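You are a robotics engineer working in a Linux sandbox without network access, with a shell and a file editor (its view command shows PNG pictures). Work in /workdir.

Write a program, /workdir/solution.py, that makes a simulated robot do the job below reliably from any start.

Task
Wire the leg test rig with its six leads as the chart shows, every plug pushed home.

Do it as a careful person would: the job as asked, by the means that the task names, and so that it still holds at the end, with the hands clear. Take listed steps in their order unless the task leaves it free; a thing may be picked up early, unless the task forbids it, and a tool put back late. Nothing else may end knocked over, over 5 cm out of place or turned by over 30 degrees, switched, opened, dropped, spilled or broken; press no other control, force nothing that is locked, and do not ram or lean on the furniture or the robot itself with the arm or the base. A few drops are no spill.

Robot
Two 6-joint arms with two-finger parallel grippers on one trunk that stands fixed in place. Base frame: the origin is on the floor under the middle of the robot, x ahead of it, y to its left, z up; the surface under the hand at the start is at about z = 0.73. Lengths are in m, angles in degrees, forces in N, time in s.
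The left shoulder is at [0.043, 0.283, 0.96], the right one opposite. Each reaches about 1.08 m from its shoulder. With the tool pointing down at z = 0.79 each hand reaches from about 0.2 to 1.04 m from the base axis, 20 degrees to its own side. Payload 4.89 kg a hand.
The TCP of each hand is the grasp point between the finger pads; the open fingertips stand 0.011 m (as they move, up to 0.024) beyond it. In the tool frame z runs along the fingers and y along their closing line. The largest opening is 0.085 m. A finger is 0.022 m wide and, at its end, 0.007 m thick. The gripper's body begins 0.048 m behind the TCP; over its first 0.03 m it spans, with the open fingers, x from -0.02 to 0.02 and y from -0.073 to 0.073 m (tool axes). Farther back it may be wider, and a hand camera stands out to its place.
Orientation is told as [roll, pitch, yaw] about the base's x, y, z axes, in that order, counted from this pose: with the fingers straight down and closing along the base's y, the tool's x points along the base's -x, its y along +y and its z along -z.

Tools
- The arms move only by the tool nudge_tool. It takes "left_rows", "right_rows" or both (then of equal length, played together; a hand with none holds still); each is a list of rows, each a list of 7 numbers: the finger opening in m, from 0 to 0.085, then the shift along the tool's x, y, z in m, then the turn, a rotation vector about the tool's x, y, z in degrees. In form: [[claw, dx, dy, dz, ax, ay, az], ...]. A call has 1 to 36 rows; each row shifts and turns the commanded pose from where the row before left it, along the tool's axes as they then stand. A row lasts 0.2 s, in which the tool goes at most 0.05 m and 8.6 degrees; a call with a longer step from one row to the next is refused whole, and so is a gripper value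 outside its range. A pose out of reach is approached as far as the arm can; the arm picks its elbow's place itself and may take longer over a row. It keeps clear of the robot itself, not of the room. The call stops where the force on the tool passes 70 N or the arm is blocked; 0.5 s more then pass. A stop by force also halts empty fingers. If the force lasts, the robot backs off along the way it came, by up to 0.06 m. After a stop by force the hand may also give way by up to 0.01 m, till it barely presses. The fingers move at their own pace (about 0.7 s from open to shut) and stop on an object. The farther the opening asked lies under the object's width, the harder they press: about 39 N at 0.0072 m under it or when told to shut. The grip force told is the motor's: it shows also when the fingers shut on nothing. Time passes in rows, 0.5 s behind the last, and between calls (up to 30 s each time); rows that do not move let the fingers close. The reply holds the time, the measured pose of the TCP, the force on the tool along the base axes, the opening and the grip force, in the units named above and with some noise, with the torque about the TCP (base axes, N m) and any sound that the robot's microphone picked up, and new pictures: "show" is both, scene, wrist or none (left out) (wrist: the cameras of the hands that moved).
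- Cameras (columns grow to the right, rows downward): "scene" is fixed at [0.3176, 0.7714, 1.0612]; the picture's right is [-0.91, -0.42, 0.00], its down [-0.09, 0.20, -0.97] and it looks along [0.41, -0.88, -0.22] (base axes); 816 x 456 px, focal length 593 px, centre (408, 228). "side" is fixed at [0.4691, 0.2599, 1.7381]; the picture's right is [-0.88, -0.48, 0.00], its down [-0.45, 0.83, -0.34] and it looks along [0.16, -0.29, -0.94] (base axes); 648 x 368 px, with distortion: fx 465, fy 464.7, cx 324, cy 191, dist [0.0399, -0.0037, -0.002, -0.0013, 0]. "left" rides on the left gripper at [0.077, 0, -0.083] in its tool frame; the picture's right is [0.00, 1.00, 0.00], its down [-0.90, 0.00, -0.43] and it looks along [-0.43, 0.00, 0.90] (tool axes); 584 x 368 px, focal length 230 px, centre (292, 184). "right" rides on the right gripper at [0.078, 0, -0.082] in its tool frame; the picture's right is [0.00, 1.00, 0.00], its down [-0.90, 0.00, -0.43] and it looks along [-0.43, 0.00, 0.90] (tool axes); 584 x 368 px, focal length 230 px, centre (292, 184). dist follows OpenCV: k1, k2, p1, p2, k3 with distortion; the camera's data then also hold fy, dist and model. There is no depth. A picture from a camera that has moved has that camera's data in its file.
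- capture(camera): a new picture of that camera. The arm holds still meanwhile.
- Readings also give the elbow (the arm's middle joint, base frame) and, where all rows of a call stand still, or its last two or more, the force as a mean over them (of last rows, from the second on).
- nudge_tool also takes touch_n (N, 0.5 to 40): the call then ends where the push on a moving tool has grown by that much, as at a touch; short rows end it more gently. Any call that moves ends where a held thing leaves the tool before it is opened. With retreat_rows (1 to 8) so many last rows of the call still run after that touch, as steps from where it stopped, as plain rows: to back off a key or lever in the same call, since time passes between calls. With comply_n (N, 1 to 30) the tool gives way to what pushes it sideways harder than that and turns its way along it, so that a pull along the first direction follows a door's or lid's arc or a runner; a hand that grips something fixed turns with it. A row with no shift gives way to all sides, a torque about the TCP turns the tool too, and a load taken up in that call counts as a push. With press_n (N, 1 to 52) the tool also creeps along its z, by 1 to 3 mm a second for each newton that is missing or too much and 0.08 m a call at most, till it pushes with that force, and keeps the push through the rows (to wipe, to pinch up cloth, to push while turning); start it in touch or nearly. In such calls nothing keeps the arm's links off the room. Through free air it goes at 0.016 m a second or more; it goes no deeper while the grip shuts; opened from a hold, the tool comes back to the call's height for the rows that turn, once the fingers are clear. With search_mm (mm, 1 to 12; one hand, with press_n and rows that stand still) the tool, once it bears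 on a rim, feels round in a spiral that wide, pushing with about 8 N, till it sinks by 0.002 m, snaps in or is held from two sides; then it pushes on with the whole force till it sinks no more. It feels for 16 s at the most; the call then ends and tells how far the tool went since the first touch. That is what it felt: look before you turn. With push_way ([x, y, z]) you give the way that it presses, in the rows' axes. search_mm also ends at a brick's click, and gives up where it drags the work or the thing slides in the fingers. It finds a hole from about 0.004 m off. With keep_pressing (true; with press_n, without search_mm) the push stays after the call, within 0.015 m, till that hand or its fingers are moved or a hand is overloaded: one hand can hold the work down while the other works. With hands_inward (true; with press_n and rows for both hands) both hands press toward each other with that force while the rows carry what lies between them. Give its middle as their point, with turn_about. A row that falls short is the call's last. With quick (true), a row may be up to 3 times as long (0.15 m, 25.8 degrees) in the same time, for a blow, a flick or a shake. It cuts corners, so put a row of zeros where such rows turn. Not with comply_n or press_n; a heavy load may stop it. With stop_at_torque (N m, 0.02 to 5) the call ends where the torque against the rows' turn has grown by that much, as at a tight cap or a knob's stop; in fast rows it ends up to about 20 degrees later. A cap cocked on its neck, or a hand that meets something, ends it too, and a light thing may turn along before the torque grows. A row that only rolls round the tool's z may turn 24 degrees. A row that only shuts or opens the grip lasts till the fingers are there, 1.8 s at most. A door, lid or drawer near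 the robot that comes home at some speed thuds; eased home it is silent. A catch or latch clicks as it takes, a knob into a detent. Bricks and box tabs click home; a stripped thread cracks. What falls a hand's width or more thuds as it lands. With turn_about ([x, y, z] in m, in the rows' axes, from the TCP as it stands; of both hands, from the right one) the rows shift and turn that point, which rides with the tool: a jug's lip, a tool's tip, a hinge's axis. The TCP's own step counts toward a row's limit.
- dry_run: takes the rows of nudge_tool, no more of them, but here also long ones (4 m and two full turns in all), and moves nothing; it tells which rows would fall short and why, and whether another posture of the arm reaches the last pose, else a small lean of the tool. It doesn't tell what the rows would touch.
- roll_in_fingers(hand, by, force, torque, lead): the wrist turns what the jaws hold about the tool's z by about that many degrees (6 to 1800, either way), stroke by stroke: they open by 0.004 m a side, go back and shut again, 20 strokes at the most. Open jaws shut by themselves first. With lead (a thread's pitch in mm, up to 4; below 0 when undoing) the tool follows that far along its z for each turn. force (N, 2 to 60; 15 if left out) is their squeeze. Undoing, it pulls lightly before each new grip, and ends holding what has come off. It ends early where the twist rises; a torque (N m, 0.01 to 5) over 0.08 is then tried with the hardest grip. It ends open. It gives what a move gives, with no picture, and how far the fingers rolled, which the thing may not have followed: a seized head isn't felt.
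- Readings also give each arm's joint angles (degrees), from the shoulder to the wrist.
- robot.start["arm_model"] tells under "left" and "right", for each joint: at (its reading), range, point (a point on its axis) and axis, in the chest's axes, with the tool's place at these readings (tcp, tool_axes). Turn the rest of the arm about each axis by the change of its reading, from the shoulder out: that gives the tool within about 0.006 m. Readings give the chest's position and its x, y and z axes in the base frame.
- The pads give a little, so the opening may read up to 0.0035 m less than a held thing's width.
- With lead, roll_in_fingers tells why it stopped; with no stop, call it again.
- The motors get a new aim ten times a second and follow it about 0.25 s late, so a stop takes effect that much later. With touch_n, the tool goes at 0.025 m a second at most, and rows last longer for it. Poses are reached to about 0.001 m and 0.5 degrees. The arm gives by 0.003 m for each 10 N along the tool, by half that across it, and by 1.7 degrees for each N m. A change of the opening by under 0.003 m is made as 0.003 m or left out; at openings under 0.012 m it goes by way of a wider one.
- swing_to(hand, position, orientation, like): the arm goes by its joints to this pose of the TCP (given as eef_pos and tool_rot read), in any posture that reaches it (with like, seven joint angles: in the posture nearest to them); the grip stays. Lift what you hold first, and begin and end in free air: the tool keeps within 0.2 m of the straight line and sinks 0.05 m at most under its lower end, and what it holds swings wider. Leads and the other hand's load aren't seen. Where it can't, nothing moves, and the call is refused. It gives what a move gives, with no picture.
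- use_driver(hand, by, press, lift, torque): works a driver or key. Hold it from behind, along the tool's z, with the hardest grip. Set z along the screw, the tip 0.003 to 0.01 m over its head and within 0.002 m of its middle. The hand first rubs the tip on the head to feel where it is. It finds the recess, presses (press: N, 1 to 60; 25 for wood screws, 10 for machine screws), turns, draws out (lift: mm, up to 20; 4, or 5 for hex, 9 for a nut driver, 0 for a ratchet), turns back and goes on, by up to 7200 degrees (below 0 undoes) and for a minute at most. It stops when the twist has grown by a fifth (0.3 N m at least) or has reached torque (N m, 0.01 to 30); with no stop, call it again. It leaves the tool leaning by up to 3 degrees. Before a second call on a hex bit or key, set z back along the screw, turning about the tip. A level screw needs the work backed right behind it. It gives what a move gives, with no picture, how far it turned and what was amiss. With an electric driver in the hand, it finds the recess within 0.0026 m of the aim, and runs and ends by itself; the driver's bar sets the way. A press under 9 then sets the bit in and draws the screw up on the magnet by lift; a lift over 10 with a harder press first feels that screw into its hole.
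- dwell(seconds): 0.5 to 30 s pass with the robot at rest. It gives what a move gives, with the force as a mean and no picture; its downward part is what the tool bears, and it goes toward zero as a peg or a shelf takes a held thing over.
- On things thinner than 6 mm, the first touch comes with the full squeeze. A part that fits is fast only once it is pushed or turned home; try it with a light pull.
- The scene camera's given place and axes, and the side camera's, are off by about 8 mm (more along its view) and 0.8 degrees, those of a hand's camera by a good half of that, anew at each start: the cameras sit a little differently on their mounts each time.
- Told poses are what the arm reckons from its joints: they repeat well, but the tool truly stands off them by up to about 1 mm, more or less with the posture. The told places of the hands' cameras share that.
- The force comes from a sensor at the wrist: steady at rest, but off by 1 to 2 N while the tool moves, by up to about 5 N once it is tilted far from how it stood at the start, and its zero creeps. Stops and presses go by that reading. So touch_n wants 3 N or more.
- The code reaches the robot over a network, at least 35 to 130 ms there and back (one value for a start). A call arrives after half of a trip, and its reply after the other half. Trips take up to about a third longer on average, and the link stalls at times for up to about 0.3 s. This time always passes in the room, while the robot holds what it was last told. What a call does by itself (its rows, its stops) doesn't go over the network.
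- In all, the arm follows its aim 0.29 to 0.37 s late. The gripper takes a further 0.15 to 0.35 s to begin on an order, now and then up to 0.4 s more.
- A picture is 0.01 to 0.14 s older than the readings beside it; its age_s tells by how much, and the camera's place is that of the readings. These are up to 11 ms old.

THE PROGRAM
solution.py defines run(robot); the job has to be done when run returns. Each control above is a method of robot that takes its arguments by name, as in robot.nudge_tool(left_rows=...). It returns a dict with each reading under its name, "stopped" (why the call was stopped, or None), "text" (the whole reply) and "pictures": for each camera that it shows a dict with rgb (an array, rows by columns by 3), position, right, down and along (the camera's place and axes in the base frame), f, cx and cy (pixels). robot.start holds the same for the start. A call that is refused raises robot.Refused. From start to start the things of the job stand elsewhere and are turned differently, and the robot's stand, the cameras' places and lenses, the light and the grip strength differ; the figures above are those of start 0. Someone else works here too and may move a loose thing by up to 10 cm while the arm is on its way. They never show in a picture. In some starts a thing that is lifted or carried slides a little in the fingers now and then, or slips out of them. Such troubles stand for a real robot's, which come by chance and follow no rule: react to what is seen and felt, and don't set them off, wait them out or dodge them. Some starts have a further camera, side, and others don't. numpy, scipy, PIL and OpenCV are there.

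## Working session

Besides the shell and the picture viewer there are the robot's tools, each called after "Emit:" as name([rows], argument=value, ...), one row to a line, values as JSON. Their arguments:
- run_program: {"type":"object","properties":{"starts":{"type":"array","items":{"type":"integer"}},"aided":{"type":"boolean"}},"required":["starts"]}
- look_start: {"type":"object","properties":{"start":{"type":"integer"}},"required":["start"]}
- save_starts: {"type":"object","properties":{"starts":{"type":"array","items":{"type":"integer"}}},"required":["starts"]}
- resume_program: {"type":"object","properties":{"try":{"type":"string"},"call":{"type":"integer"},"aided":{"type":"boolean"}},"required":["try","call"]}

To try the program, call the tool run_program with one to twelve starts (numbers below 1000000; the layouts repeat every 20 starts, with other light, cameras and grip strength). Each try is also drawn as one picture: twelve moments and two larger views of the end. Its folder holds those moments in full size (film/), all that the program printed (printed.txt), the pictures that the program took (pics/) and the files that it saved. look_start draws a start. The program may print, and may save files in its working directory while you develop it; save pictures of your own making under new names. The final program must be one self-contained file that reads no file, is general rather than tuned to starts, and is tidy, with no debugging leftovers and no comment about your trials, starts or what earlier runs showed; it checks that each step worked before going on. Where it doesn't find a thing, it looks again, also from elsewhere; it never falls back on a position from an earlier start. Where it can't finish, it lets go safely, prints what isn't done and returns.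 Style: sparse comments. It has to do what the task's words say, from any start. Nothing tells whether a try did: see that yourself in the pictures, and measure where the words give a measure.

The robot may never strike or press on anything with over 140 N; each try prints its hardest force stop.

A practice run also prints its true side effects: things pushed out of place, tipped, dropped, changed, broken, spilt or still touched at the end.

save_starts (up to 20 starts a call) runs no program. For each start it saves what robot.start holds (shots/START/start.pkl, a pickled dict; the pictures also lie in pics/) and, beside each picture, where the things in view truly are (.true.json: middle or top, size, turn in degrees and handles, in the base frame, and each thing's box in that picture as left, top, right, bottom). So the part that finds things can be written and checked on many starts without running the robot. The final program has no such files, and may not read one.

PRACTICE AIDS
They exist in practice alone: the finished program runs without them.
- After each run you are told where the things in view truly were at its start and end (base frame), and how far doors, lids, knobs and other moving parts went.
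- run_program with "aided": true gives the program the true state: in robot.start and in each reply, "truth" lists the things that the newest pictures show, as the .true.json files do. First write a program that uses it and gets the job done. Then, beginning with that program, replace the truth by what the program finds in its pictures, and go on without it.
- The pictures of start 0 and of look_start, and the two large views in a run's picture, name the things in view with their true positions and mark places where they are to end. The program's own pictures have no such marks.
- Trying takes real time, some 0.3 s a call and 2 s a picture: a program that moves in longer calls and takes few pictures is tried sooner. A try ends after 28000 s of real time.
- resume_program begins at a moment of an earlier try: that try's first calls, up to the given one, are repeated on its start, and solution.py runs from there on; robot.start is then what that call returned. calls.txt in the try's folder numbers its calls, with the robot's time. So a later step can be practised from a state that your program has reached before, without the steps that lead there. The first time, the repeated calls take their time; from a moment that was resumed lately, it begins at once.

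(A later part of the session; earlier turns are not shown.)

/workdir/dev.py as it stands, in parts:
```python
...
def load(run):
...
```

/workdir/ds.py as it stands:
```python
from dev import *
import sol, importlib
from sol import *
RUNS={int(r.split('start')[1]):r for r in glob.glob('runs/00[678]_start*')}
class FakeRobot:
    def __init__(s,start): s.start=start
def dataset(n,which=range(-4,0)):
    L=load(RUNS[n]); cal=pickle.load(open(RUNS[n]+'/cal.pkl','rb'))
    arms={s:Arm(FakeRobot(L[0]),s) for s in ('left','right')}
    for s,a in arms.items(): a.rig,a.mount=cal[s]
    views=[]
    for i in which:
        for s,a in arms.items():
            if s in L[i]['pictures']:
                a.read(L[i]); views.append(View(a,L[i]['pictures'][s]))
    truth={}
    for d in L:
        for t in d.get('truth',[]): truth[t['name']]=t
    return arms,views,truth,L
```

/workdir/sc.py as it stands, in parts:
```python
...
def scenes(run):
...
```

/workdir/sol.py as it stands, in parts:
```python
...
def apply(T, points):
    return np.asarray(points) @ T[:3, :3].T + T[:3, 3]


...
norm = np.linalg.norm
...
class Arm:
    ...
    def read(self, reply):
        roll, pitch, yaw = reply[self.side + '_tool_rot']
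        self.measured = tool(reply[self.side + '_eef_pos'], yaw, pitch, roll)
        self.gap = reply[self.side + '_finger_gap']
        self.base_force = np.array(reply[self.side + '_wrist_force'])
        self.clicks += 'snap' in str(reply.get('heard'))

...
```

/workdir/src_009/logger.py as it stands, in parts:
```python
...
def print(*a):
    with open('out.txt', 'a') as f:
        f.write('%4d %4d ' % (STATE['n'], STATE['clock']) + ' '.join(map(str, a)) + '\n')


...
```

View /workdir/v/a.png

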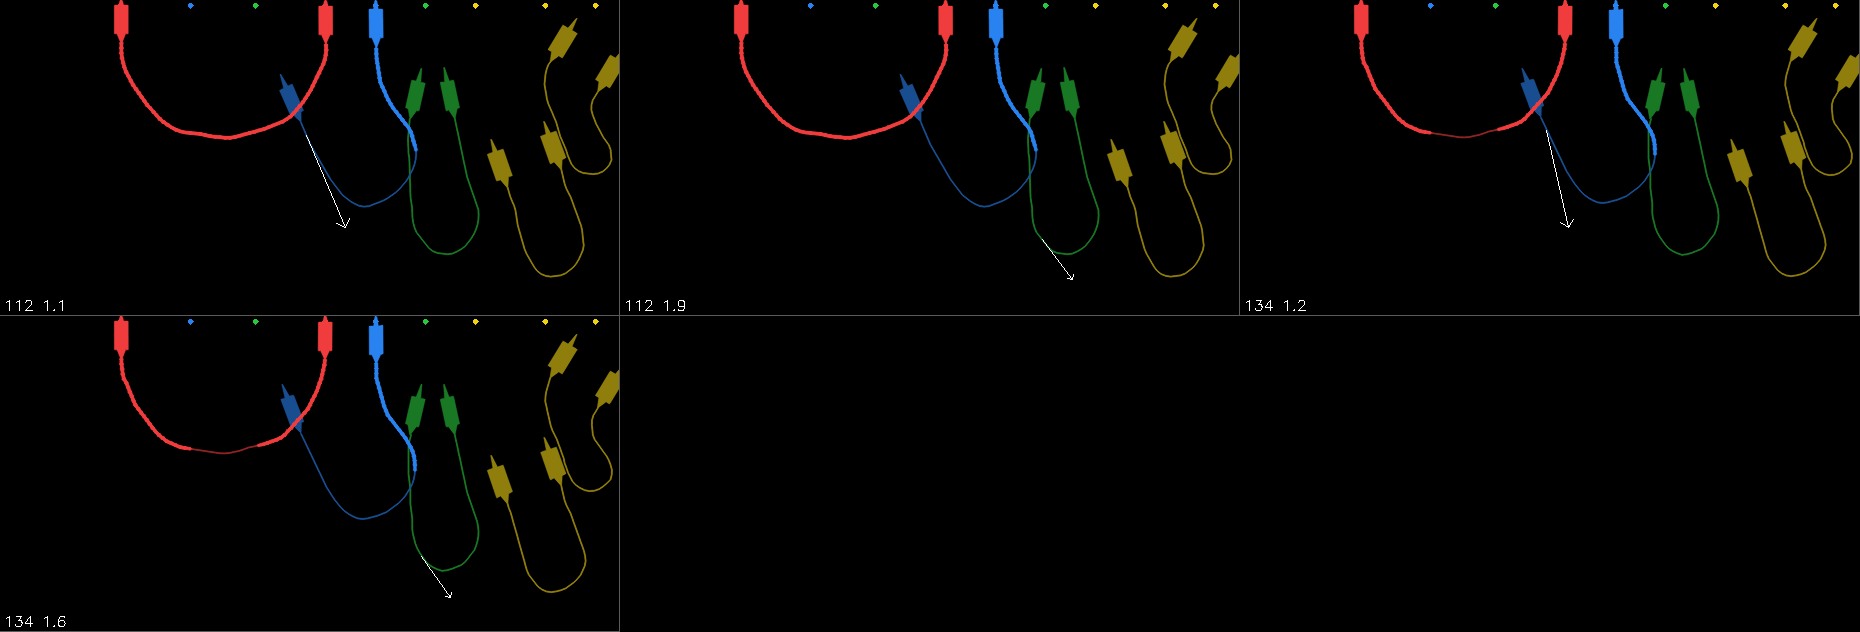

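Emit:
run_program(starts=[20,21,22,23,24,25,26,27,28,29])

```text
start 20: the program ran to its end; ended at 713 s after 273 calls; force stops 0; side effects: none; picture: runs/010_start20/film.png
truly, at the start (base frame, m): power lead middle [0.664, 0.24, 0.733]; power plug middle [0.724, 0.331, 0.736], turned -62.0 degrees; power plug middle [0.773, 0.239, 0.736], turned -62.0 degrees; sensor lead middle [0.575, 0.101, 0.733]; sensor plug middle [0.682, 0.104, 0.736], turned -113.0 degrees; sensor plug middle [0.647, 0.022, 0.737], turned -113.0 degrees; sensor lead middle [0.685, 0.018, 0.733]; sensor plug middle [0.785, 0.067, 0.736], turned -93.0 degrees; sensor plug middle [0.781, -0.023, 0.736], turned -93.0 degrees; bus lead middle [0.585, -0.13, 0.733]; bus plug middle [0.652, -0.078, 0.736], turned -71.0 degrees; bus plug middle [0.67, -0.131, 0.736], turned -71.0 degrees; bus lead middle [0.688, -0.156, 0.733]; bus plug middle [0.775, -0.143, 0.736], turned -122.0 degrees; bus plug middle [0.746, -0.19, 0.736], turned -122.0 degrees; bus lead middle [0.641, -0.337, 0.733]
truly, at the end (base frame, m): power lead middle [0.713, 0.197, 0.757]; power plug middle [0.795, 0.3, 0.772], turned -89.0 degrees; power plug middle [0.796, 0.095, 0.772], turned -90.0 degrees; sensor lead middle [0.712, 0.137, 0.758]; sensor plug middle [0.798, 0.23, 0.772], turned -90.0 degrees; sensor plug middle [0.798, 0.045, 0.772], turned -90.0 degrees; sensor lead middle [0.709, 0.076, 0.758]; sensor plug middle [0.798, 0.165, 0.772], turned -90.0 degrees; sensor plug middle [0.798, -0.005, 0.772], turned -90.0 degrees; bus lead middle [0.718, -0.089, 0.764]; bus plug middle [0.798, -0.055, 0.772], turned -90.0 degrees; bus plug middle [0.798, -0.124, 0.772],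 turned -90.0 degrees; bus lead middle [0.729, -0.234, 0.763]; bus plug middle [0.798, -0.175, 0.772], turned -90.0 degrees; bus plug middle [0.798, -0.24, 0.772], turned -90.0 degrees; bus lead middle [0.719, -0.327, 0.764]

start 21: the program ran to its end; ended at 674 s after 257 calls; force stops 0; side effects: none; picture: runs/010_start21/film.png
truly, at the start (base frame, m): power lead middle [0.565, 0.293, 0.733]; power plug middle [0.664, 0.337, 0.736], turned -95.0 degrees; power plug middle [0.656, 0.233, 0.736], turned -95.0 degrees; sensor lead middle [0.477, 0.087, 0.733]; sensor plug middle [0.536, 0.177, 0.736], turned -58.0 degrees; sensor plug middle [0.583, 0.1, 0.736], turned -58.0 degrees; sensor lead middle [0.575, 0.062, 0.734]; sensor plug middle [0.666, 0.11, 0.736], turned -84.0 degrees; sensor plug middle [0.676, 0.021, 0.736], turned -84.0 degrees; bus lead middle [0.589, -0.04, 0.733]; bus plug middle [0.674, -0.034, 0.736], turned -104.0 degrees; bus plug middle [0.66, -0.088, 0.736], turned -104.0 degrees; bus lead middle [0.59, -0.187, 0.733]; bus plug middle [0.675, -0.193, 0.736], turned -113.0 degrees; bus plug middle [0.653, -0.245, 0.736], turned -113.0 degrees; bus lead middle [0.508, -0.367, 0.733]
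truly, at the end (base frame, m): power lead middle [0.613, 0.197, 0.759]; power plug middle [0.696, 0.095, 0.772], turned -90.0 degrees; sensor lead middle [0.611, 0.138, 0.76]; sensor plug middle [0.698, 0.23, 0.772], turned -90.0 degrees; sensor plug middle [0.698, 0.045, 0.772], turned -90.0 degrees; sensor lead middle [0.611, 0.084, 0.757]; sensor plug middle [0.698, 0.165, 0.772], turned -90.0 degrees; sensor plug middle [0.698, -0.005, 0.772], turned -90.0 degrees; bus lead middle [0.618, -0.09, 0.764]; bus plug middle [0.698, -0.055, 0.772], turned -90.0 degrees; bus plug middle [0.698, -0.125, 0.772], turned -90.0 degrees; bus lead middle [0.618, -0.207, 0.764]; bus plug middle [0.698, -0.175, 0.772], turned -90.0 degrees; bus plug middle [0.698, -0.24, 0.772], turned -90.0 degrees; bus lead middle [0.619, -0.327, 0.764]; bus plug middle [0.698, -0.29, 0.772], turned -90.0 degrees

start 22: the program ran to its end; ended at 656 s after 260 calls; force stops 0; side effects: none; picture: runs/010_start22/film.png
truly, at the start (base frame, m): power lead middle [0.524, 0.295, 0.733]; power plug middle [0.631, 0.31, 0.736], turned -111.0 degrees; power plug middle [0.596, 0.212, 0.737], turned -111.0 degrees; sensor lead middle [0.613, 0.187, 0.733]; sensor plug middle [0.688, 0.264, 0.736], turned -71.0 degrees; sensor plug middle [0.72, 0.18, 0.736], turned -68.0 degrees; sensor lead middle [0.563, 0.102, 0.734]; sensor plug middle [0.671, 0.129, 0.737], turned -98.0 degrees; sensor plug middle [0.647, 0.04, 0.736], turned -101.0 degrees; bus lead middle [0.627, -0.013, 0.733]; bus plug middle [0.712, -0.019, 0.736], turned -113.0 degrees; bus plug middle [0.69, -0.071, 0.736], turned -113.0 degrees; bus lead middle [0.597, -0.12, 0.733]; bus plug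 middle [0.68, -0.138, 0.736], turned -121.0 degrees; bus plug middle [0.651, -0.186, 0.736], turned -121.0 degrees; bus lead middle [0.525, -0.29, 0.733]
truly, at the end (base frame, m): power lead middle [0.663, 0.247, 0.76]; power plug middle [0.746, 0.35, 0.772], turned -90.0 degrees; power plug middle [0.746, 0.145, 0.772], turned -90.0 degrees; sensor lead middle [0.661, 0.189, 0.755]; sensor plug middle [0.748, 0.28, 0.772], turned -89.0 degrees; sensor plug middle [0.748, 0.095, 0.772], turned -91.0 degrees; sensor lead middle [0.659, 0.13, 0.756]; sensor plug middle [0.748, 0.215, 0.772], turned -90.0 degrees; sensor plug middle [0.748, 0.045, 0.772], turned -90.0 degrees; bus lead middle [0.668, -0.04, 0.765]; bus plug middle [0.747, -0.005, 0.772], turned -90.0 degrees; bus plug middle [0.748, -0.075, 0.772], turned -90.0 degrees; bus lead middle [0.668, -0.157, 0.764]; bus plug middle [0.748, -0.125, 0.772], turned -90.0 degrees; bus plug middle [0.747, -0.19, 0.772], turned -90.0 degrees; bus lead middle [0.669, -0.277, 0.764]

start 23: the program ran to its end; ended at 668 s after 255 calls; force stops 0; side effects: none; picture: runs/010_start23/film.png
truly, at the start (base frame, m): power lead middle [0.68, 0.38, 0.733]; power plug middle [0.788, 0.368, 0.736], turned -125.0 degrees; power plug middle [0.728, 0.282, 0.736], turned -125.0 degrees; sensor lead middle [0.676, 0.186, 0.733]; sensor plug middle [0.769, 0.239, 0.736], turned -85.0 degrees; sensor plug middle [0.777, 0.149, 0.736], turned -85.0 degrees; sensor lead middle [0.587, 0.018, 0.733]; sensor plug middle [0.675, 0.08, 0.736], turned -80.0 degrees; sensor plug middle [0.69, -0.009, 0.736], turned -80.0 degrees; bus lead middle [0.699, -0.133, 0.733]; bus plug middle [0.772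, -0.09, 0.736], turned -79.0 degrees; bus plug middle [0.783, -0.145, 0.736], turned -79.0 degrees; bus lead middle [0.569, -0.196, 0.733]; bus plug middle [0.652, -0.178, 0.736], turned -97.0 degrees; bus plug middle [0.646, -0.234, 0.736], turned -97.0 degrees; bus lead middle [0.703, -0.32, 0.733]
truly, at the end (base frame, m): power lead middle [0.713, 0.197, 0.759]; power plug middle [0.796, 0.3, 0.772], turned -90.0 degrees; power plug middle [0.796, 0.095, 0.772], turned -90.0 degrees; sensor lead middle [0.712, 0.138, 0.756]; sensor plug middle [0.798, 0.23, 0.772], turned -90.0 degrees; sensor plug middle [0.798, 0.045, 0.772], turned -90.0 degrees; sensor lead middle [0.708, 0.08, 0.759]; sensor plug middle [0.798, 0.165, 0.772], turned -90.0 degrees; sensor plug middle [0.798, -0.005, 0.772], turned -90.0 degrees; bus lead middle [0.718, -0.09, 0.764]; bus plug middle [0.798, -0.055, 0.772], turned -90.0 degrees; bus plug middle [0.798, -0.125, 0.772], turned -90.0 degrees; bus lead middle [0.718, -0.207, 0.764]; bus plug middle [0.798, -0.175, 0.772], turned -90.0 degrees; bus plug middle [0.798, -0.24, 0.772], turned -90.0 degrees; bus lead middle [0.719, -0.327, 0.764]

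start 24: the program ran to its end; ended at 705 s after 274 calls; force stops 0; side effects: none; picture: runs/010_start24/film.png
truly, at the start (base frame, m): power lead middle [0.558, 0.21, 0.733]; power plug middle [0.645, 0.276, 0.736], turned -81.0 degrees; power plug middle [0.661, 0.173, 0.736], turned -81.0 degrees; sensor lead middle [0.585, 0.009, 0.734]; sensor plug middle [0.665, 0.079, 0.736], turned -74.0 degrees; sensor plug middle [0.691, -0.008, 0.736], turned -75.0 degrees; sensor lead middle [0.613, -0.015, 0.733]; sensor plug middle [0.706, 0.038, 0.736], turned -85.0 degrees; sensor plug middle [0.713, -0.052, 0.736], turned -85.0 degrees; bus lead middle [0.599, -0.204, 0.733]; bus plug middle [0.683, -0.191, 0.736], turned -101.0 degrees; bus plug middle [0.673, -0.246, 0.736], turned -101.0 degrees; bus lead middle [0.559, -0.335, 0.735]; bus plug middle [0.634, -0.297, 0.736], turned -82.0 degrees; bus plug middle [0.643, -0.352, 0.737], turned -84.0 degrees; bus lead middle [0.574, -0.385, 0.733]
truly, at the end (base frame, m): power lead middle [0.663, 0.098, 0.759]; power plug middle [0.746, 0.2, 0.772], turned -90.0 degrees; power plug middle [0.746, -0.005, 0.772], turned -90.0 degrees; sensor lead middle [0.662, 0.038, 0.756]; sensor plug middle [0.748, 0.13, 0.772], turned -90.0 degrees; sensor plug middle [0.748, -0.055, 0.772], turned -90.0 degrees; sensor lead middle [0.66, -0.02, 0.754]; sensor plug middle [0.748, 0.065, 0.772], turned -90.0 degrees; sensor plug middle [0.749, -0.105, 0.772], turned -90.0 degrees; bus lead middle [0.668, -0.189, 0.762]; bus plug middle [0.748, -0.154, 0.772], turned -90.0 degrees; bus plug middle [0.748, -0.225, 0.771], turned -90.0 degrees; bus lead middle [0.668, -0.307, 0.764]; bus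 plug middle [0.748, -0.275, 0.772], turned -90.0 degrees; bus plug middle [0.748, -0.34, 0.772], turned -90.0 degrees; bus lead middle [0.669, -0.427, 0.762]

start 25: the program ran to its end; ended at 686 s after 266 calls; force stops 0; side effects: none; picture: runs/010_start25/film.png
truly, at the start (base frame, m): power lead middle [0.601, 0.327, 0.733]; power plug middle [0.703, 0.364, 0.736], turned -99.0 degrees; power plug middle [0.687, 0.261, 0.736], turned -99.0 degrees; sensor lead middle [0.555, 0.17, 0.733]; sensor plug middle [0.659, 0.196, 0.736], turned -102.0 degrees; sensor plug middle [0.642, 0.105, 0.737], turned -102.0 degrees; sensor lead middle [0.675, 0.109, 0.733]; sensor plug middle [0.754, 0.18, 0.736], turned -73.0 degrees; sensor plug middle [0.781, 0.094, 0.736], turned -73.0 degrees; bus lead middle [0.613, 0.041, 0.733]; bus plug middle [0.698, 0.036, 0.736], turned -111.0 degrees; bus plug middle [0.677, -0.016, 0.736], turned -113.0 degrees; bus lead middle [0.621, -0.119, 0.733]; bus plug middle [0.7, -0.088, 0.736], turned -88.0 degrees; bus plug middle [0.703, -0.144, 0.736], turned -88.0 degrees; bus lead middle [0.622, -0.227, 0.733]
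truly, at the end (base frame, m): power lead middle [0.713, 0.297, 0.758]; power plug middle [0.796, 0.4, 0.772], turned -90.0 degrees; power plug middle [0.796, 0.195, 0.772], turned -90.0 degrees; sensor lead middle [0.711, 0.238, 0.759]; sensor plug middle [0.798, 0.33, 0.772], turned -90.0 degrees; sensor plug middle [0.798, 0.145, 0.772], turned -90.0 degrees; sensor lead middle [0.71, 0.18, 0.755]; sensor plug middle [0.798, 0.265, 0.772], turned -90.0 degrees; sensor plug middle [0.798, 0.095, 0.772], turned -90.0 degrees; bus lead middle [0.718, 0.011, 0.764]; bus plug middle [0.798, 0.045, 0.772], turned -90.0 degrees; bus plug middle [0.797, -0.025, 0.772], turned -90.0 degrees; bus lead middle [0.718, -0.107, 0.765]; bus plug middle [0.798, -0.075, 0.772], turned -90.0 degrees; bus plug middle [0.798, -0.14, 0.772], turned -90.0 degrees; bus lead middle [0.718, -0.227, 0.765]

start 26: the program ran to its end; ended at 692 s after 275 calls; force stops 0; side effects: none; picture: runs/010_start26/film.png
truly, at the start (base frame, m): power lead middle [0.485, 0.31, 0.733]; power plug middle [0.593, 0.323, 0.736], turned -112.0 degrees; power plug middle [0.554, 0.226, 0.736], turned -112.0 degrees; sensor lead middle [0.433, 0.056, 0.733]; sensor plug middle [0.531, 0.098, 0.736], turned -92.0 degrees; sensor plug middle [0.529, 0.009, 0.737], turned -91.0 degrees; sensor lead middle [0.572, 0.021, 0.733]; sensor plug middle [0.651, 0.088, 0.736], turned -68.0 degrees; sensor plug middle [0.684, 0.004, 0.736], turned -69.0 degrees; bus lead middle [0.602, -0.089, 0.733]; bus plug middle [0.677, -0.05, 0.736], turned -82.0 degrees; bus plug middle [0.685, -0.105, 0.736], turned -82.0 degrees; bus lead middle [0.479, -0.249, 0.733]; bus plug middle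 [0.554, -0.21, 0.736], turned -82.0 degrees; bus plug middle [0.562, -0.265, 0.736], turned -82.0 degrees; bus lead middle [0.52, -0.383, 0.733]
truly, at the end (base frame, m): power lead middle [0.613, 0.197, 0.76]; power plug middle [0.696, 0.3, 0.772], turned -90.0 degrees; power plug middle [0.696, 0.095, 0.772], turned -90.0 degrees; sensor lead middle [0.611, 0.138, 0.758]; sensor plug middle [0.698, 0.23, 0.772], turned -90.0 degrees; sensor plug middle [0.698, 0.045, 0.772], turned -90.0 degrees; sensor lead middle [0.61, 0.087, 0.756]; sensor plug middle [0.698, 0.165, 0.772], turned -90.0 degrees; sensor plug middle [0.698, -0.005, 0.772], turned -90.0 degrees; bus lead middle [0.618, -0.089, 0.764]; bus plug middle [0.698, -0.055, 0.772], turned -90.0 degrees; bus plug middle [0.698, -0.125, 0.772], turned -90.0 degrees; bus lead middle [0.618, -0.207, 0.765]; bus plug middle [0.698, -0.175, 0.772], turned -90.0 degrees; bus plug middle [0.698, -0.239, 0.772], turned -90.0 degrees; bus lead middle [0.618, -0.327, 0.764]

start 27: the program ran to its end; ended at 614 s after 242 calls; force stops 0; side effects: none; picture: runs/010_start27/film.png
truly, at the start (base frame, m): power lead middle [0.454, 0.175, 0.733]; power plug middle [0.558, 0.206, 0.736], turned -102.0 degrees; power plug middle [0.538, 0.104, 0.736], turned -102.0 degrees; sensor lead middle [0.45, -0.027, 0.734]; sensor plug middle [0.531, 0.046, 0.736], turned -72.0 degrees; sensor plug middle [0.555, -0.042, 0.737], turned -71.0 degrees; sensor lead middle [0.544, -0.071, 0.733]; sensor plug middle [0.62, 0.004, 0.736], turned -70.0 degrees; sensor plug middle [0.65, -0.08, 0.736], turned -72.0 degrees; bus lead middle [0.554, -0.121, 0.736]; bus plug middle [0.637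, -0.153, 0.737], turned -128.0 degrees; bus plug middle [0.593, -0.195, 0.736], turned -130.0 degrees; bus lead middle [0.599, -0.296, 0.733]; bus plug middle [0.67, -0.258, 0.736], turned -73.0 degrees; bus plug middle [0.686, -0.312, 0.736], turned -73.0 degrees; bus lead middle [0.501, -0.391, 0.733]
truly, at the end (base frame, m): power lead middle [0.614, 0.147, 0.756]; power plug middle [0.696, 0.25, 0.772], turned -90.0 degrees; power plug middle [0.696, 0.045, 0.772], turned -90.0 degrees; sensor lead middle [0.611, 0.088, 0.76]; sensor plug middle [0.698, 0.18, 0.772], turned -90.0 degrees; sensor plug middle [0.698, -0.005, 0.772], turned -90.0 degrees; sensor lead middle [0.609, 0.03, 0.756]; sensor plug middle [0.698, 0.115, 0.772], turned -90.0 degrees; sensor plug middle [0.698, -0.055, 0.772], turned -90.0 degrees; bus lead middle [0.618, -0.14, 0.765]; bus plug middle [0.698, -0.105, 0.772], turned -90.0 degrees; bus plug middle [0.698, -0.175, 0.772], turned -90.0 degrees; bus lead middle [0.619, -0.247, 0.765]; bus plug middle [0.698, -0.225, 0.772], turned -90.0 degrees; bus plug middle [0.698, -0.29, 0.772], turned -90.0 degrees; bus lead middle [0.618, -0.377, 0.764]

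start 28: the program ran to its end; ended at 708 s after 270 calls; force stops 0; side effects: none; picture: runs/010_start28/film.png
truly, at the start (base frame, m): power lead middle [0.552, 0.303, 0.733]; power plug middle [0.626, 0.383, 0.736], turned -71.0 degrees; power plug middle [0.66, 0.285, 0.736], turned -71.0 degrees; sensor lead middle [0.543, 0.068, 0.733]; sensor plug middle [0.639, 0.115, 0.736], turned -89.0 degrees; sensor plug middle [0.641, 0.025, 0.736], turned -89.0 degrees; sensor lead middle [0.486, 0.045, 0.734]; sensor plug middle [0.587, 0.079, 0.737], turned -96.0 degrees; sensor plug middle [0.577, -0.011, 0.736], turned -97.0 degrees; bus lead middle [0.571, -0.074, 0.733]; bus plug middle [0.655, -0.086, 0.736], turned -117.0 degrees; bus plug middle [0.629, -0.136, 0.736], turned -117.0 degrees; bus lead middle [0.507, -0.186, 0.733]; bus plug middle [0.592, -0.193, 0.736], turned -113.0 degrees; bus plug middle [0.569, -0.244, 0.736], turned -113.0 degrees; bus lead middle [0.536, -0.303, 0.733]
truly, at the end (base frame, m): power lead middle [0.613, 0.197, 0.758]; power plug middle [0.696, 0.3, 0.772], turned -90.0 degrees; power plug middle [0.696, 0.095, 0.772], turned -90.0 degrees; sensor lead middle [0.612, 0.135, 0.754]; sensor plug middle [0.698, 0.23, 0.772], turned -89.0 degrees; sensor plug middle [0.698, 0.045, 0.772], turned -91.0 degrees; sensor lead middle [0.609, 0.08, 0.758]; sensor plug middle [0.698, 0.165, 0.772], turned -90.0 degrees; sensor plug middle [0.698, -0.005, 0.772], turned -90.0 degrees; bus lead middle [0.618, -0.09, 0.764]; bus plug middle [0.698, -0.055, 0.772], turned -90.0 degrees; bus plug middle [0.698, -0.125, 0.772], turned -90.0 degrees; bus lead middle [0.618, -0.207, 0.765]; bus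 plug middle [0.698, -0.175, 0.772], turned -90.0 degrees; bus plug middle [0.698, -0.24, 0.772], turned -90.0 degrees; bus lead middle [0.619, -0.327, 0.764]

start 29: the program ran to its end; ended at 611 s after 242 calls; force stops 0; side effects: none; picture: runs/010_start29/film.png
truly, at the start (base frame, m): power lead middle [0.574, 0.295, 0.733]; power plug middle [0.673, 0.339, 0.736], turned -95.0 degrees; power plug middle [0.664, 0.235, 0.736], turned -95.0 degrees; sensor lead middle [0.493, 0.14, 0.734]; sensor plug middle [0.582, 0.203, 0.736], turned -78.0 degrees; sensor plug middle [0.596, 0.112, 0.737], turned -80.0 degrees; sensor lead middle [0.576, 0.093, 0.733]; sensor plug middle [0.67, 0.145, 0.736], turned -86.0 degrees; sensor plug middle [0.676, 0.055, 0.736], turned -86.0 degrees; bus lead middle [0.594, 0.002, 0.733]; bus plug middle [0.679, 0.014, 0.736], turned -101.0 degrees; bus plug middle [0.668, -0.041, 0.736], turned -100.0 degrees; bus lead middle [0.521, -0.103, 0.733]; bus plug middle [0.604, -0.084, 0.736], turned -96.0 degrees; bus plug middle [0.598, -0.14, 0.736], turned -96.0 degrees; bus lead middle [0.582, -0.183, 0.733]
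truly, at the end (base frame, m): power lead middle [0.664, 0.297, 0.756]; power plug middle [0.746, 0.4, 0.772], turned -90.0 degrees; power plug middle [0.746, 0.195, 0.772], turned -90.0 degrees; sensor lead middle [0.661, 0.238, 0.76]; sensor plug middle [0.748, 0.33, 0.772], turned -90.0 degrees; sensor plug middle [0.748, 0.145, 0.772], turned -90.0 degrees; sensor lead middle [0.659, 0.18, 0.757]; sensor plug middle [0.748, 0.265, 0.772], turned -90.0 degrees; sensor plug middle [0.748, 0.095, 0.772], turned -90.0 degrees; bus lead middle [0.668, 0.01, 0.763]; bus plug middle [0.748, 0.045, 0.771], turned -90.0 degrees; bus plug middle [0.748, -0.025, 0.772], turned -90.0 degrees; bus lead middle [0.668, -0.107, 0.764]; bus plug middle [0.748, -0.075, 0.772], turned -90.0 degrees; bus plug middle [0.748, -0.14, 0.772], turned -90.0 degrees; bus lead middle [0.669, -0.227, 0.764]
```

```bash
cd /workdir && cat > summ.py <<'EOF'
import sys,glob,re
for d in sorted(glob.glob('runs/'+sys.argv[1]+'*'),key=lambda s:int(s.split('start')[1])):
    L=open(d+'/out.txt').read().splitlines()
    last=[l for l in L if ' scene ' in l][-1]
    depths=[float(x) for x in re.findall(r'\(\d+, (-?[\d.]+)\)',last)]
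    print('==',d,'moves',sum(' MOVE ' in l or ' MEND ' in l for l in L),'seated',len(depths),'depth',min(depths),max(depths),'clicked',len(eval(last.split('clicked')[1])), 'stage2+',sum('push2' in l for l in L)-12)
    for l in L:
        w=l.split()
        bad=(w[2] not in('scene','MOVE','hover','down','gap','held','carry','slid','socket','ready','push1','push2')
          or w[2]=='MOVE' and ('-> None' in l or float(re.search(r'\] ([\d.]+) \[',l.split('->')[1]).group(1))>2)
          or w[2]=='hover' and (float(w[3])<0.55 or max(abs(float(x)) for x in re.findall(r'-?\d+\.\d*',l.split('[')[1]))>2.5)
          or w[2] in('down','push1','push2') and w[3]=='True' or w[2]=='carry' and w[3]!='None'
          or w[2]=='gap' and not(.012<float(w[3])<.017) or w[2]=='held' and float(w[3])<0.45
          or w[2]=='slid' and (float(w[3])<0.4 or float(w[4])>2.8) or w[2]=='socket' and float(w[3])<0.75
          or w[2]=='scene' and w[3]!='12')
        if bad: print('  ',re.sub(r' +',' ',l.replace('the force on the tool changed by as much as was asked; the commanded pose now lies on the row\'s line, as far along as the tool got','touch'))[:int(sys.argv[2]) if len(sys.argv)>2 else 130])
EOF
python3 summ.py 010
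```

```text
== runs/010_start20 moves 14 seated 12 depth -0.2 2.2 clicked 12 stage2+ 4
    14 42 MOVE green [-0.027 -0.234 0.007] -3 -> None [-10. -0.002 0.016 0.0015 0. ] 0.0 ['R0:1.0', 'B1:2.2', 'G5:6.2', 'Y9:0.8', 'Y1
    87 236 MOVE blue [-0.093 -0.168 0.006] 25 -> 1 [-10. -0.002 0.016 0.0015 0. ] 6.3 ['B1:7.4', 'G2:1.1', 'Y9:0.8', 'Y10:0.9', 'Y7:1
    87 236 TOW? 6.3 1.3 (array([-0.129, -0.185, 0.026]), array([-0.226, -0.209, 0.032]))
    91 246 towed False 0.0029 [-0.4 -0.2 -0.6]
    91 246 tow gap 0.0029
    261 683 push1 True [9.2 0.3 0.4] [-1.6 -0.8 -0.8]
== runs/010_start21 moves 13 seated 12 depth -0.7 1.7 clicked 12 stage2+ 0
    90 227 MOVE blue [-0.129 -0.201 0.007] 33 -> None [-20. -0.002 0.009 0.0015 0.35 ] 0.5 ['G2:0.4', 'R0:0.7', 'B1:6.8', 'Y10:0.9']
    133 343 push1 True [5.5 0. 0. ] [-1.9 -0.1 -0.9]
== runs/010_start22 moves 13 seated 12 depth -1.1 1.2 clicked 12 stage2+ 0
    147 369 MOVE red [-0.116 -0.153 0.007] -13 -> 3 [-30. -0.007 0.009 0.005 1.4 ] 6.0 ['R3:7.1', 'Y11:1.0', 'Y8:0.9']
    147 369 TOW? 6.0 1.0 (array([-0.162, -0.135, 0.026]), array([-0.223, -0.092, 0.032]))
    151 378 towed False 0.0027 [ 0.4 -0.1 -0.2]
    151 378 tow gap 0.0027
    168 429 push1 True [ 6. -0. -0.1] [-1.2 0.1 -0.1]
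    171 433 push1 True [7. 1.2 0.3] [ 0.8 -2. 0.1]
== runs/010_start23 moves 13 seated 12 depth -0.9 1.0 clicked 12 stage2+ 1
    61 165 push1 True [ 5.7 0.2 -0.3] [1.1 0.5 0.3]
    80 214 push1 True [5.9 0.3 0.5] [-2.5 0.3 2.6]
    109 293 MOVE green [-0.126 -0.206 0.006] 44 -> 2 [-10. -0.002 0.016 0.0015 0. ] 6.5 ['G2:7.6', 'Y6:0.4', 'Y11:0.3', 'Y8:1.3']
    109 293 TOW? 6.5 0.7 (array([-0.155, -0.234, 0.026]), array([-0.19 , -0.271, 0.032]))
    113 302 towed False 0.0029 [ 0.7 0.2 -0.4]
    113 302 tow gap 0.0029
    128 348 slid 0.76 3.1 [-0.7 -0.6 -1.2] y 1.22 1.29
== runs/010_start24 moves 14 seated 12 depth -0.3 1.5 clicked 12 stage2+ 3
    14 42 MOVE blue [-0.097 -0.123 0.007] 17 -> None [-10. -0.002 0.016 0.0015 0. ] 0.0 ['G2:2.0', 'B4:6.4', 'R3:1.1', 'Y6:0.6', 'Y8:
    106 271 MEND blue 4 False [-10. -0.002 0.016 0.0015 0. ] 0.0
    150 384 push1 True [ 5.5 -0.3 0.5] [ 0.9 0.7 -0.2]
    264 676 push1 True [ 7. -0.2 0.8] [-0.9 0.4 -1.5]
== runs/010_start25 moves 14 seated 12 depth -0.3 1.7 clicked 12 stage2+ 0
    109 280 MOVE blue [-0.125 -0.154 0.006] 44 -> 1 [-30. -0.007 0.016 0.0015 0.8 ] 7.7 ['B1:8.1', 'Y8:0.7', 'Y6:0.9', 'Y10:0.8']
    109 280 TOW? 7.7 1.3 (array([-0.204, -0.255, 0.026]), array([-0.203, -0.285, 0.032]))
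    113 289 towed False 0.0026 [ 0.9 0.4 -0.1]
    113 289 tow gap 0.0026
    121 315 MOVE blue [-0.143 -0.17 0.007] 57 -> 1 [-30. -0.007 0.009 0.005 1.4 ] 5.5 ['B1:6.0', 'Y6:0.9', 'Y8:0.7', 'Y10:0.8']
    121 315 TOW? 5.5 1.2 (array([-0.165, -0.204, 0.026]), array([-0.219, -0.289, 0.032]))
    125 326 towed False 0.0026 [ 0.6 0.6 -0.2]
    125 326 tow gap 0.0026
    172 456 hover 0.52 [ 0.4 -0. -0.8]
== runs/010_start26 moves 14 seated 12 depth -0.3 1.0 clicked 12 stage2+ 0
    23 62 push1 True [10.7 0.7 -0.3] [ 0.5 -0.6 -0.9]
    26 66 push1 True [12.2 -0.5 0.2] [-0.1 -0.8 -0.5]
    77 191 MOVE blue [-0.149 -0.186 0.007] 40 -> None [-30. -0.002 0.009 0.005 1.1 ] 1.9 ['G5:0.1', 'R0:1.1', 'B1:6.9', 'Y7:0.5', 'Y8
    130 325 MOVE blue [-0.161 -0.227 0.007] -68 -> 4 [-10. -0.002 0.016 0.0015 0. ] 6.8 ['B4:7.3', 'R0:1.1', 'Y7:0.5', 'Y8:1.0']
    130 325 TOW? 6.8 1.0 (array([-0.178, -0.18 , 0.026]), array([-0.203, -0.109, 0.032]))
    134 335 towed False 0.0032 [-0.1 -0.5 -0.3]
    134 335 tow gap 0.0032
== runs/010_start27 moves 12 seated 12 depth -0.6 1.2 clicked 12 stage2+ 0
    137 356 push1 True [ 5.6 0. -0. ] [-0.8 -1. -0.7]
    156 403 push1 True [5.4 0.4 0.1] [-1.7 -0.1 -1.1]
== runs/010_start28 moves 14 seated 12 depth -0.5 2.1 clicked 12 stage2+ 1
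    52 138 MOVE green [-0.125 -0.221 0.007] -5 -> None [-10. -0.002 0.016 0.0015 0. ] 0.0 ['B1:2.2', 'R3:1.1', 'Y6:0.7', 'G5:5.9', 'Y
    114 302 push1 True [ 5.5 -0.2 0.2] [ 1. -0.5 -1.7]
    201 522 MOVE green [-0.1 -0.213 0.008] 3 -> 2 [-30. -0.007 0.009 0.005 1.4 ] 6.6 ['G2:7.6', 'Y8:0.9']
    201 522 TOW? 6.6 1.0 (array([-0.15 , -0.221, 0.026]), array([-0.221, -0.246, 0.032]))
    205 532 towed False 0.0024 [ 0.4 -0.1 -0.8]
    205 532 tow gap 0.0024
== runs/010_start29 moves 12 seated 12 depth -0.9 1.5 clicked 12 stage2+ 0
    80 203 push1 True [ 6.1 -0. -0.2] [-1.7 -0.6 -0.6]
    194 486 push1 True [5.7 0. 0.1] [-1.4 -0.4 -1.3]
    232 583 push1 True [ 6. 0. -0.2] [-1.8 -0.4 -0.8]
```

View /workdir/runs/010_start24/film.png

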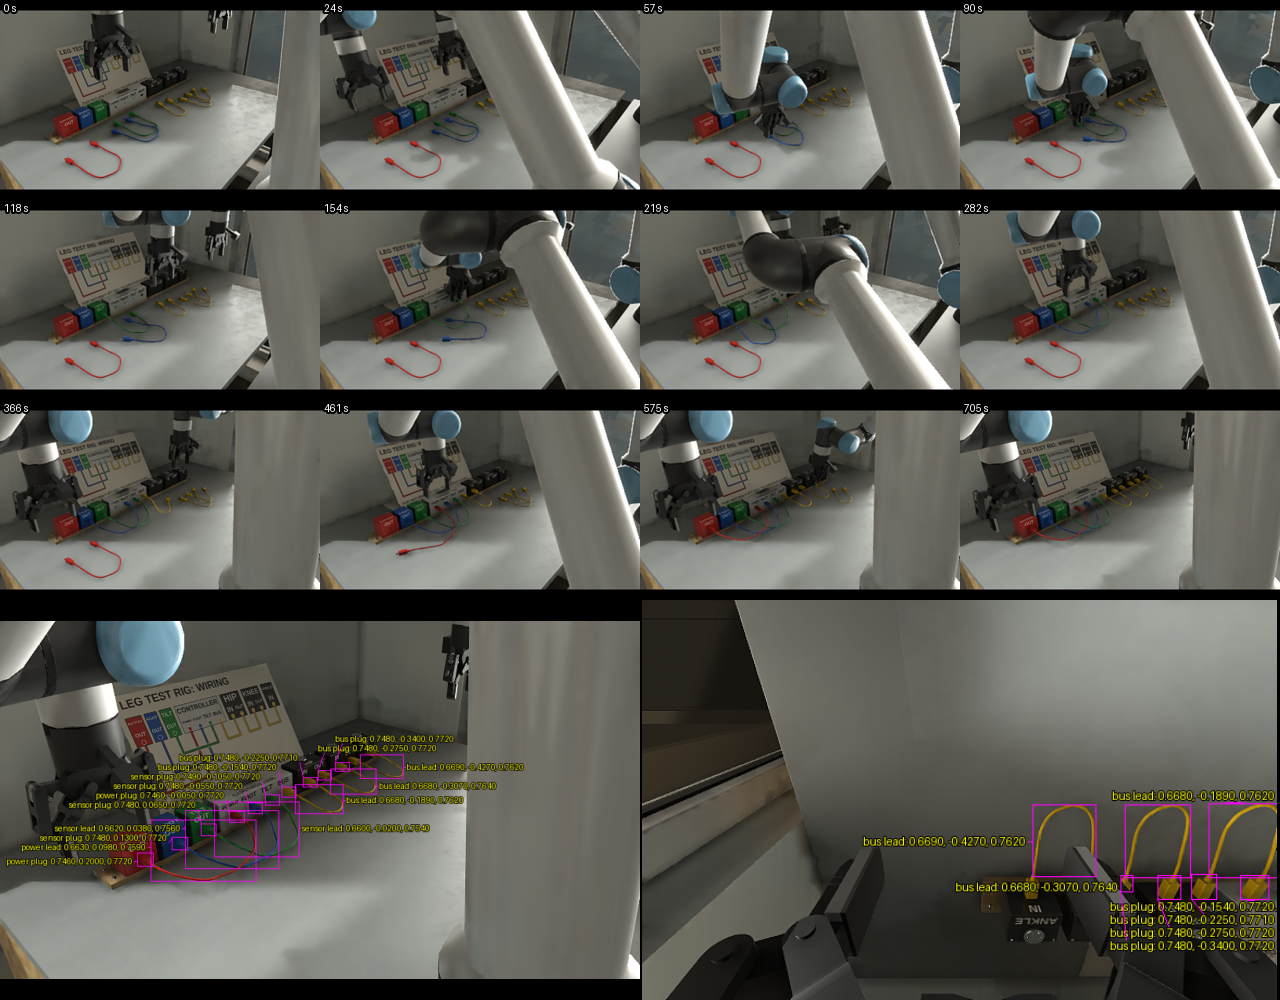

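```bash
cd /workdir && f(){ awk -v a=$2 -v b=$3 '$1>=a && $1<=b' runs/010_start$1/out.txt | sed -E 's/ +/ /g' | cut -c1-150; echo; }; f 24 87 116; f 26 14 34; f 20 252 270; for s in 20 21 22 23 24 25 26 27 28 29; do echo -n "$s: "; grep slid runs/010_start$s/out.txt | awk '{printf "%s ", $5}'; echo; done
cat > t10.py <<'EOF'
from sc import *
import json
for d in sorted(glob.glob('runs/'+sys.argv[1]+'*')):
    n=int(d.split('start')[1]); S=scenes(d)[0]; rig=S['cal']['left'][0]
    T=[t for f in glob.glob('shots/%d/pics/*.true.json'%(n%20)) for t in (lambda j: j if isinstance(j,list) else j.get('things',j))(json.load(open(f)))]
    P=np.array([apply(rig,p.place) for p in S['plugs']])
    e=[norm(P[:,:2]-t['middle'][:2],axis=1).min() for t in T if 'plug' in t['name']]
    print(n,np.round(max(e)*1000))
EOF
python3 t10.py 010
```

```text
 87 231 hover 0.83 [ 0.3 -0. -0.3]
 89 235 down False [-0.5 0.3 -0.4] [-0.7 -0.3 0. ]
 91 238 gap 0.0132 [-0.6 -0.1 0. ]
 91 238 held 0.71 [ 0.5 0.1 -0. ]
 92 244 carry None 0.0132 [-0.4 0.3 0. ]
 93 245 slid 0.72 0.3 [ 0.6 0. -0.4] y 1.52 1.45
 93 245 socket 0.97 [ 0. -0.09 0.08]
 94 246 ready [ 0.64 -0.57 0.31] [-0.7 0. -0.3]
 95 249 push1 False [ 5.7 0.4 -0.5] [-6.2 -0.1 0. ]
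 96 251 push2 False None [ 3.9 0.4 -0.5] [-20.3 2.4 2.9]
 97 253 push2 False None [ 3.6 0.4 -0.6] [-26.8 2.4 3.9]
 98 254 push2 False None [ 3.5 0.2 -0.8] [-32.8 5.2 5.6]
 106 271 scene 12 [(1, 0.3), (4, -4.9), (2, 1.1), (5, 0.0)] clicked [1, 2, 5]
 106 271 MEND blue 4 False [-10. -0.002 0.016 0.0015 0. ] 0.0
 110 287 down False [0.7 0. 0.3] [-0.3 -0.4 0.2]
 112 289 gap 0.0132 [-0.7 -0.3 0. ]
 112 289 held 0.67 [0.3 0.2 0. ]
 113 292 push2 False snap [-0.4 -0.1 -0.4] [-8.8 0.3 2.9]

 14 42 MOVE yellow [-0.116 -0.647 0.007] 7 -> 10 [-10. -0.002 0.016 0.0015 0. ] 0.0 ['Y10:0.8', 'G2:0.7', 'R0:1.1', 'Y8:1.0', 'B1:1.3', 'Y7:0.5']
 15 44 hover 0.81 [-0.1 0.1 -0.1]
 17 47 down False [0.1 0.1 0.3] [ 0.7 -0.4 0.1]
 19 50 gap 0.016 [ 0.7 -0.6 0. ]
 19 50 held 0.69 [ 0.7 -0.2 0. ]
 20 58 carry None 0.016 [ 0.7 -0.6 0. ]
 21 59 slid 0.81 0.7 [-0.2 0. -0.1] y -0.12 -0.12
 21 59 socket 0.9 [0. 0.31 0.07]
 22 60 ready [ 0.45 -0.23 0.92] [ 0.4 -0.5 -0.5]
 23 62 push1 True [10.7 0.7 -0.3] [ 0.5 -0.6 -0.9]
 25 64 ready [ 0.06 -0.19 0.77] [ 1. -0.4 -0.3]
 26 66 push1 True [12.2 -0.5 0.2] [-0.1 -0.8 -0.5]
 28 68 ready [-0.04 0.57 0.17] [ 0.9 -0.4 -0.7]
 29 70 push1 False [ 5.5 -0.9 0. ] [-6.4 1. -1.2]
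 30 72 push2 False snap [-0.7 -0.8 -0.1] [-9.6 0.7 0.6]

 252 663 MOVE yellow [-0.105 -0.325 0.007] 62 -> 6 [-10. -0.002 0.016 0.0015 0. ] 0.5 ['Y6:0.8']
 253 665 hover 0.83 [-0.1 0.4 -0.8]
 255 669 down False [ 1.1 -0.4 0.8] [-0.2 -0.3 -0.2]
 257 671 gap 0.0159 [-0.1 -0.3 0.2]
 257 671 held 0.82 [ 0.5 -0.8 0. ]
 258 678 carry None 0.0159 [ 0. -0.5 0.1]
 259 679 slid 0.56 1.3 [0.4 0.6 0.1] y 0.14 0.29
 259 679 socket 0.97 [0. 0.17 0.32]
 260 680 ready [-0.02 0.12 -0.19] [-0.1 -0.6 -0.2]
 261 683 push1 True [9.2 0.3 0.4] [-1.6 -0.8 -0.8]
 262 686 push2 False None [4.5 0.1 0.2] [-24.2 -3.8 4.1]
 263 687 push2 False None [3.2 0.1 0.1] [-27.5 -4.4 4.7]
 264 689 push2 False snap [-1. 0.1 0.3] [-22.2 -2.7 1.3]

20: 1.1 1.6 0.8 1.9 0.6 1.7 0.8 1.1 0.3 0.1 0.7 1.3 
21: 0.9 1.0 1.0 0.7 0.1 1.3 0.1 0.8 0.2 0.5 1.2 1.8 
22: 1.4 1.6 0.3 1.4 0.2 0.2 1.2 1.1 0.3 1.5 0.8 2.0 
23: 0.3 0.9 0.4 0.9 0.6 3.1 0.6 0.3 0.2 0.6 0.1 0.9 
24: 0.9 0.5 1.0 0.3 1.3 2.0 0.2 2.8 1.0 0.8 0.7 1.5 
25: 0.7 1.2 0.2 0.3 0.8 2.5 0.6 0.2 0.5 0.5 0.6 0.4 
26: 0.7 1.8 0.7 0.5 0.4 0.5 1.1 0.6 0.2 0.8 0.2 1.8 
27: 0.5 1.3 0.2 1.6 0.2 0.4 0.7 1.3 1.7 0.7 0.8 1.7 
28: 2.0 1.7 0.7 1.7 0.8 0.5 1.3 1.5 0.2 0.2 1.9 1.8 
29: 0.1 1.2 0.7 1.5 0.4 1.2 0.3 1.0 1.6 2.0 0.8 1.2 Traceback (most recent call last):
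  File "/workdir/t10.py", line 7, in <module>
    e=[norm(P[:,:2]-t['middle'][:2],axis=1).min() for t in T if 'plug' in t['name']]
                    ~^^^^^^^^^^
KeyError: 'middle'
```

```bash
cd /workdir && head -c 500 shots/0/pics/000_side.true.json; echo; sed -i "s/t\['middle'\]\[:2\]/(t.get('middle') or t.get('position') or t.get('pos') or t.get('at'))[:2]/" t10.py; python3 t10.py 010 2>&1 | tail -12
```

```text
{"time_s": 0.0, "things": [{"name": "power lead", "centre": [0.664, 0.24, 0.733], "corners": [[0.613, 0.263, 0.732], [0.651, 0.189, 0.732], [0.755, 0.229, 0.736], [0.705, 0.321, 0.736]], "top_z": 0.737, "box": [208, 275, 249, 329]}, {"name": "power plug", "centre": [0.724, 0.331, 0.736], "size": [0.013, 0.013, 0.046], "yaw": -62.0, "tilt": 90, "foot_top_z": [0.73, 0.743], "box": [185, 323, 208, 330]}, {"name": "power plug", "centre": [0.773, 0.239, 0.736], "size": [0.013, 0.013, 0.046], "yaw": -
Traceback (most recent call last):
  File "/workdir/t10.py", line 7, in <module>
    e=[norm(P[:,:2]-(t.get('middle') or t.get('position') or t.get('pos') or t.get('at'))[:2],axis=1).min() for t in T if 'plug' in t['name']]
                    ~~~~~~~~~~~~~~~~~~~~~~~~~~~~~~~~~~~~~~~~~~~~~~~~~~~~~~~~~~~~~~~~~~~~~^^^^
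TypeError: 'NoneType' object is not subscriptable
```

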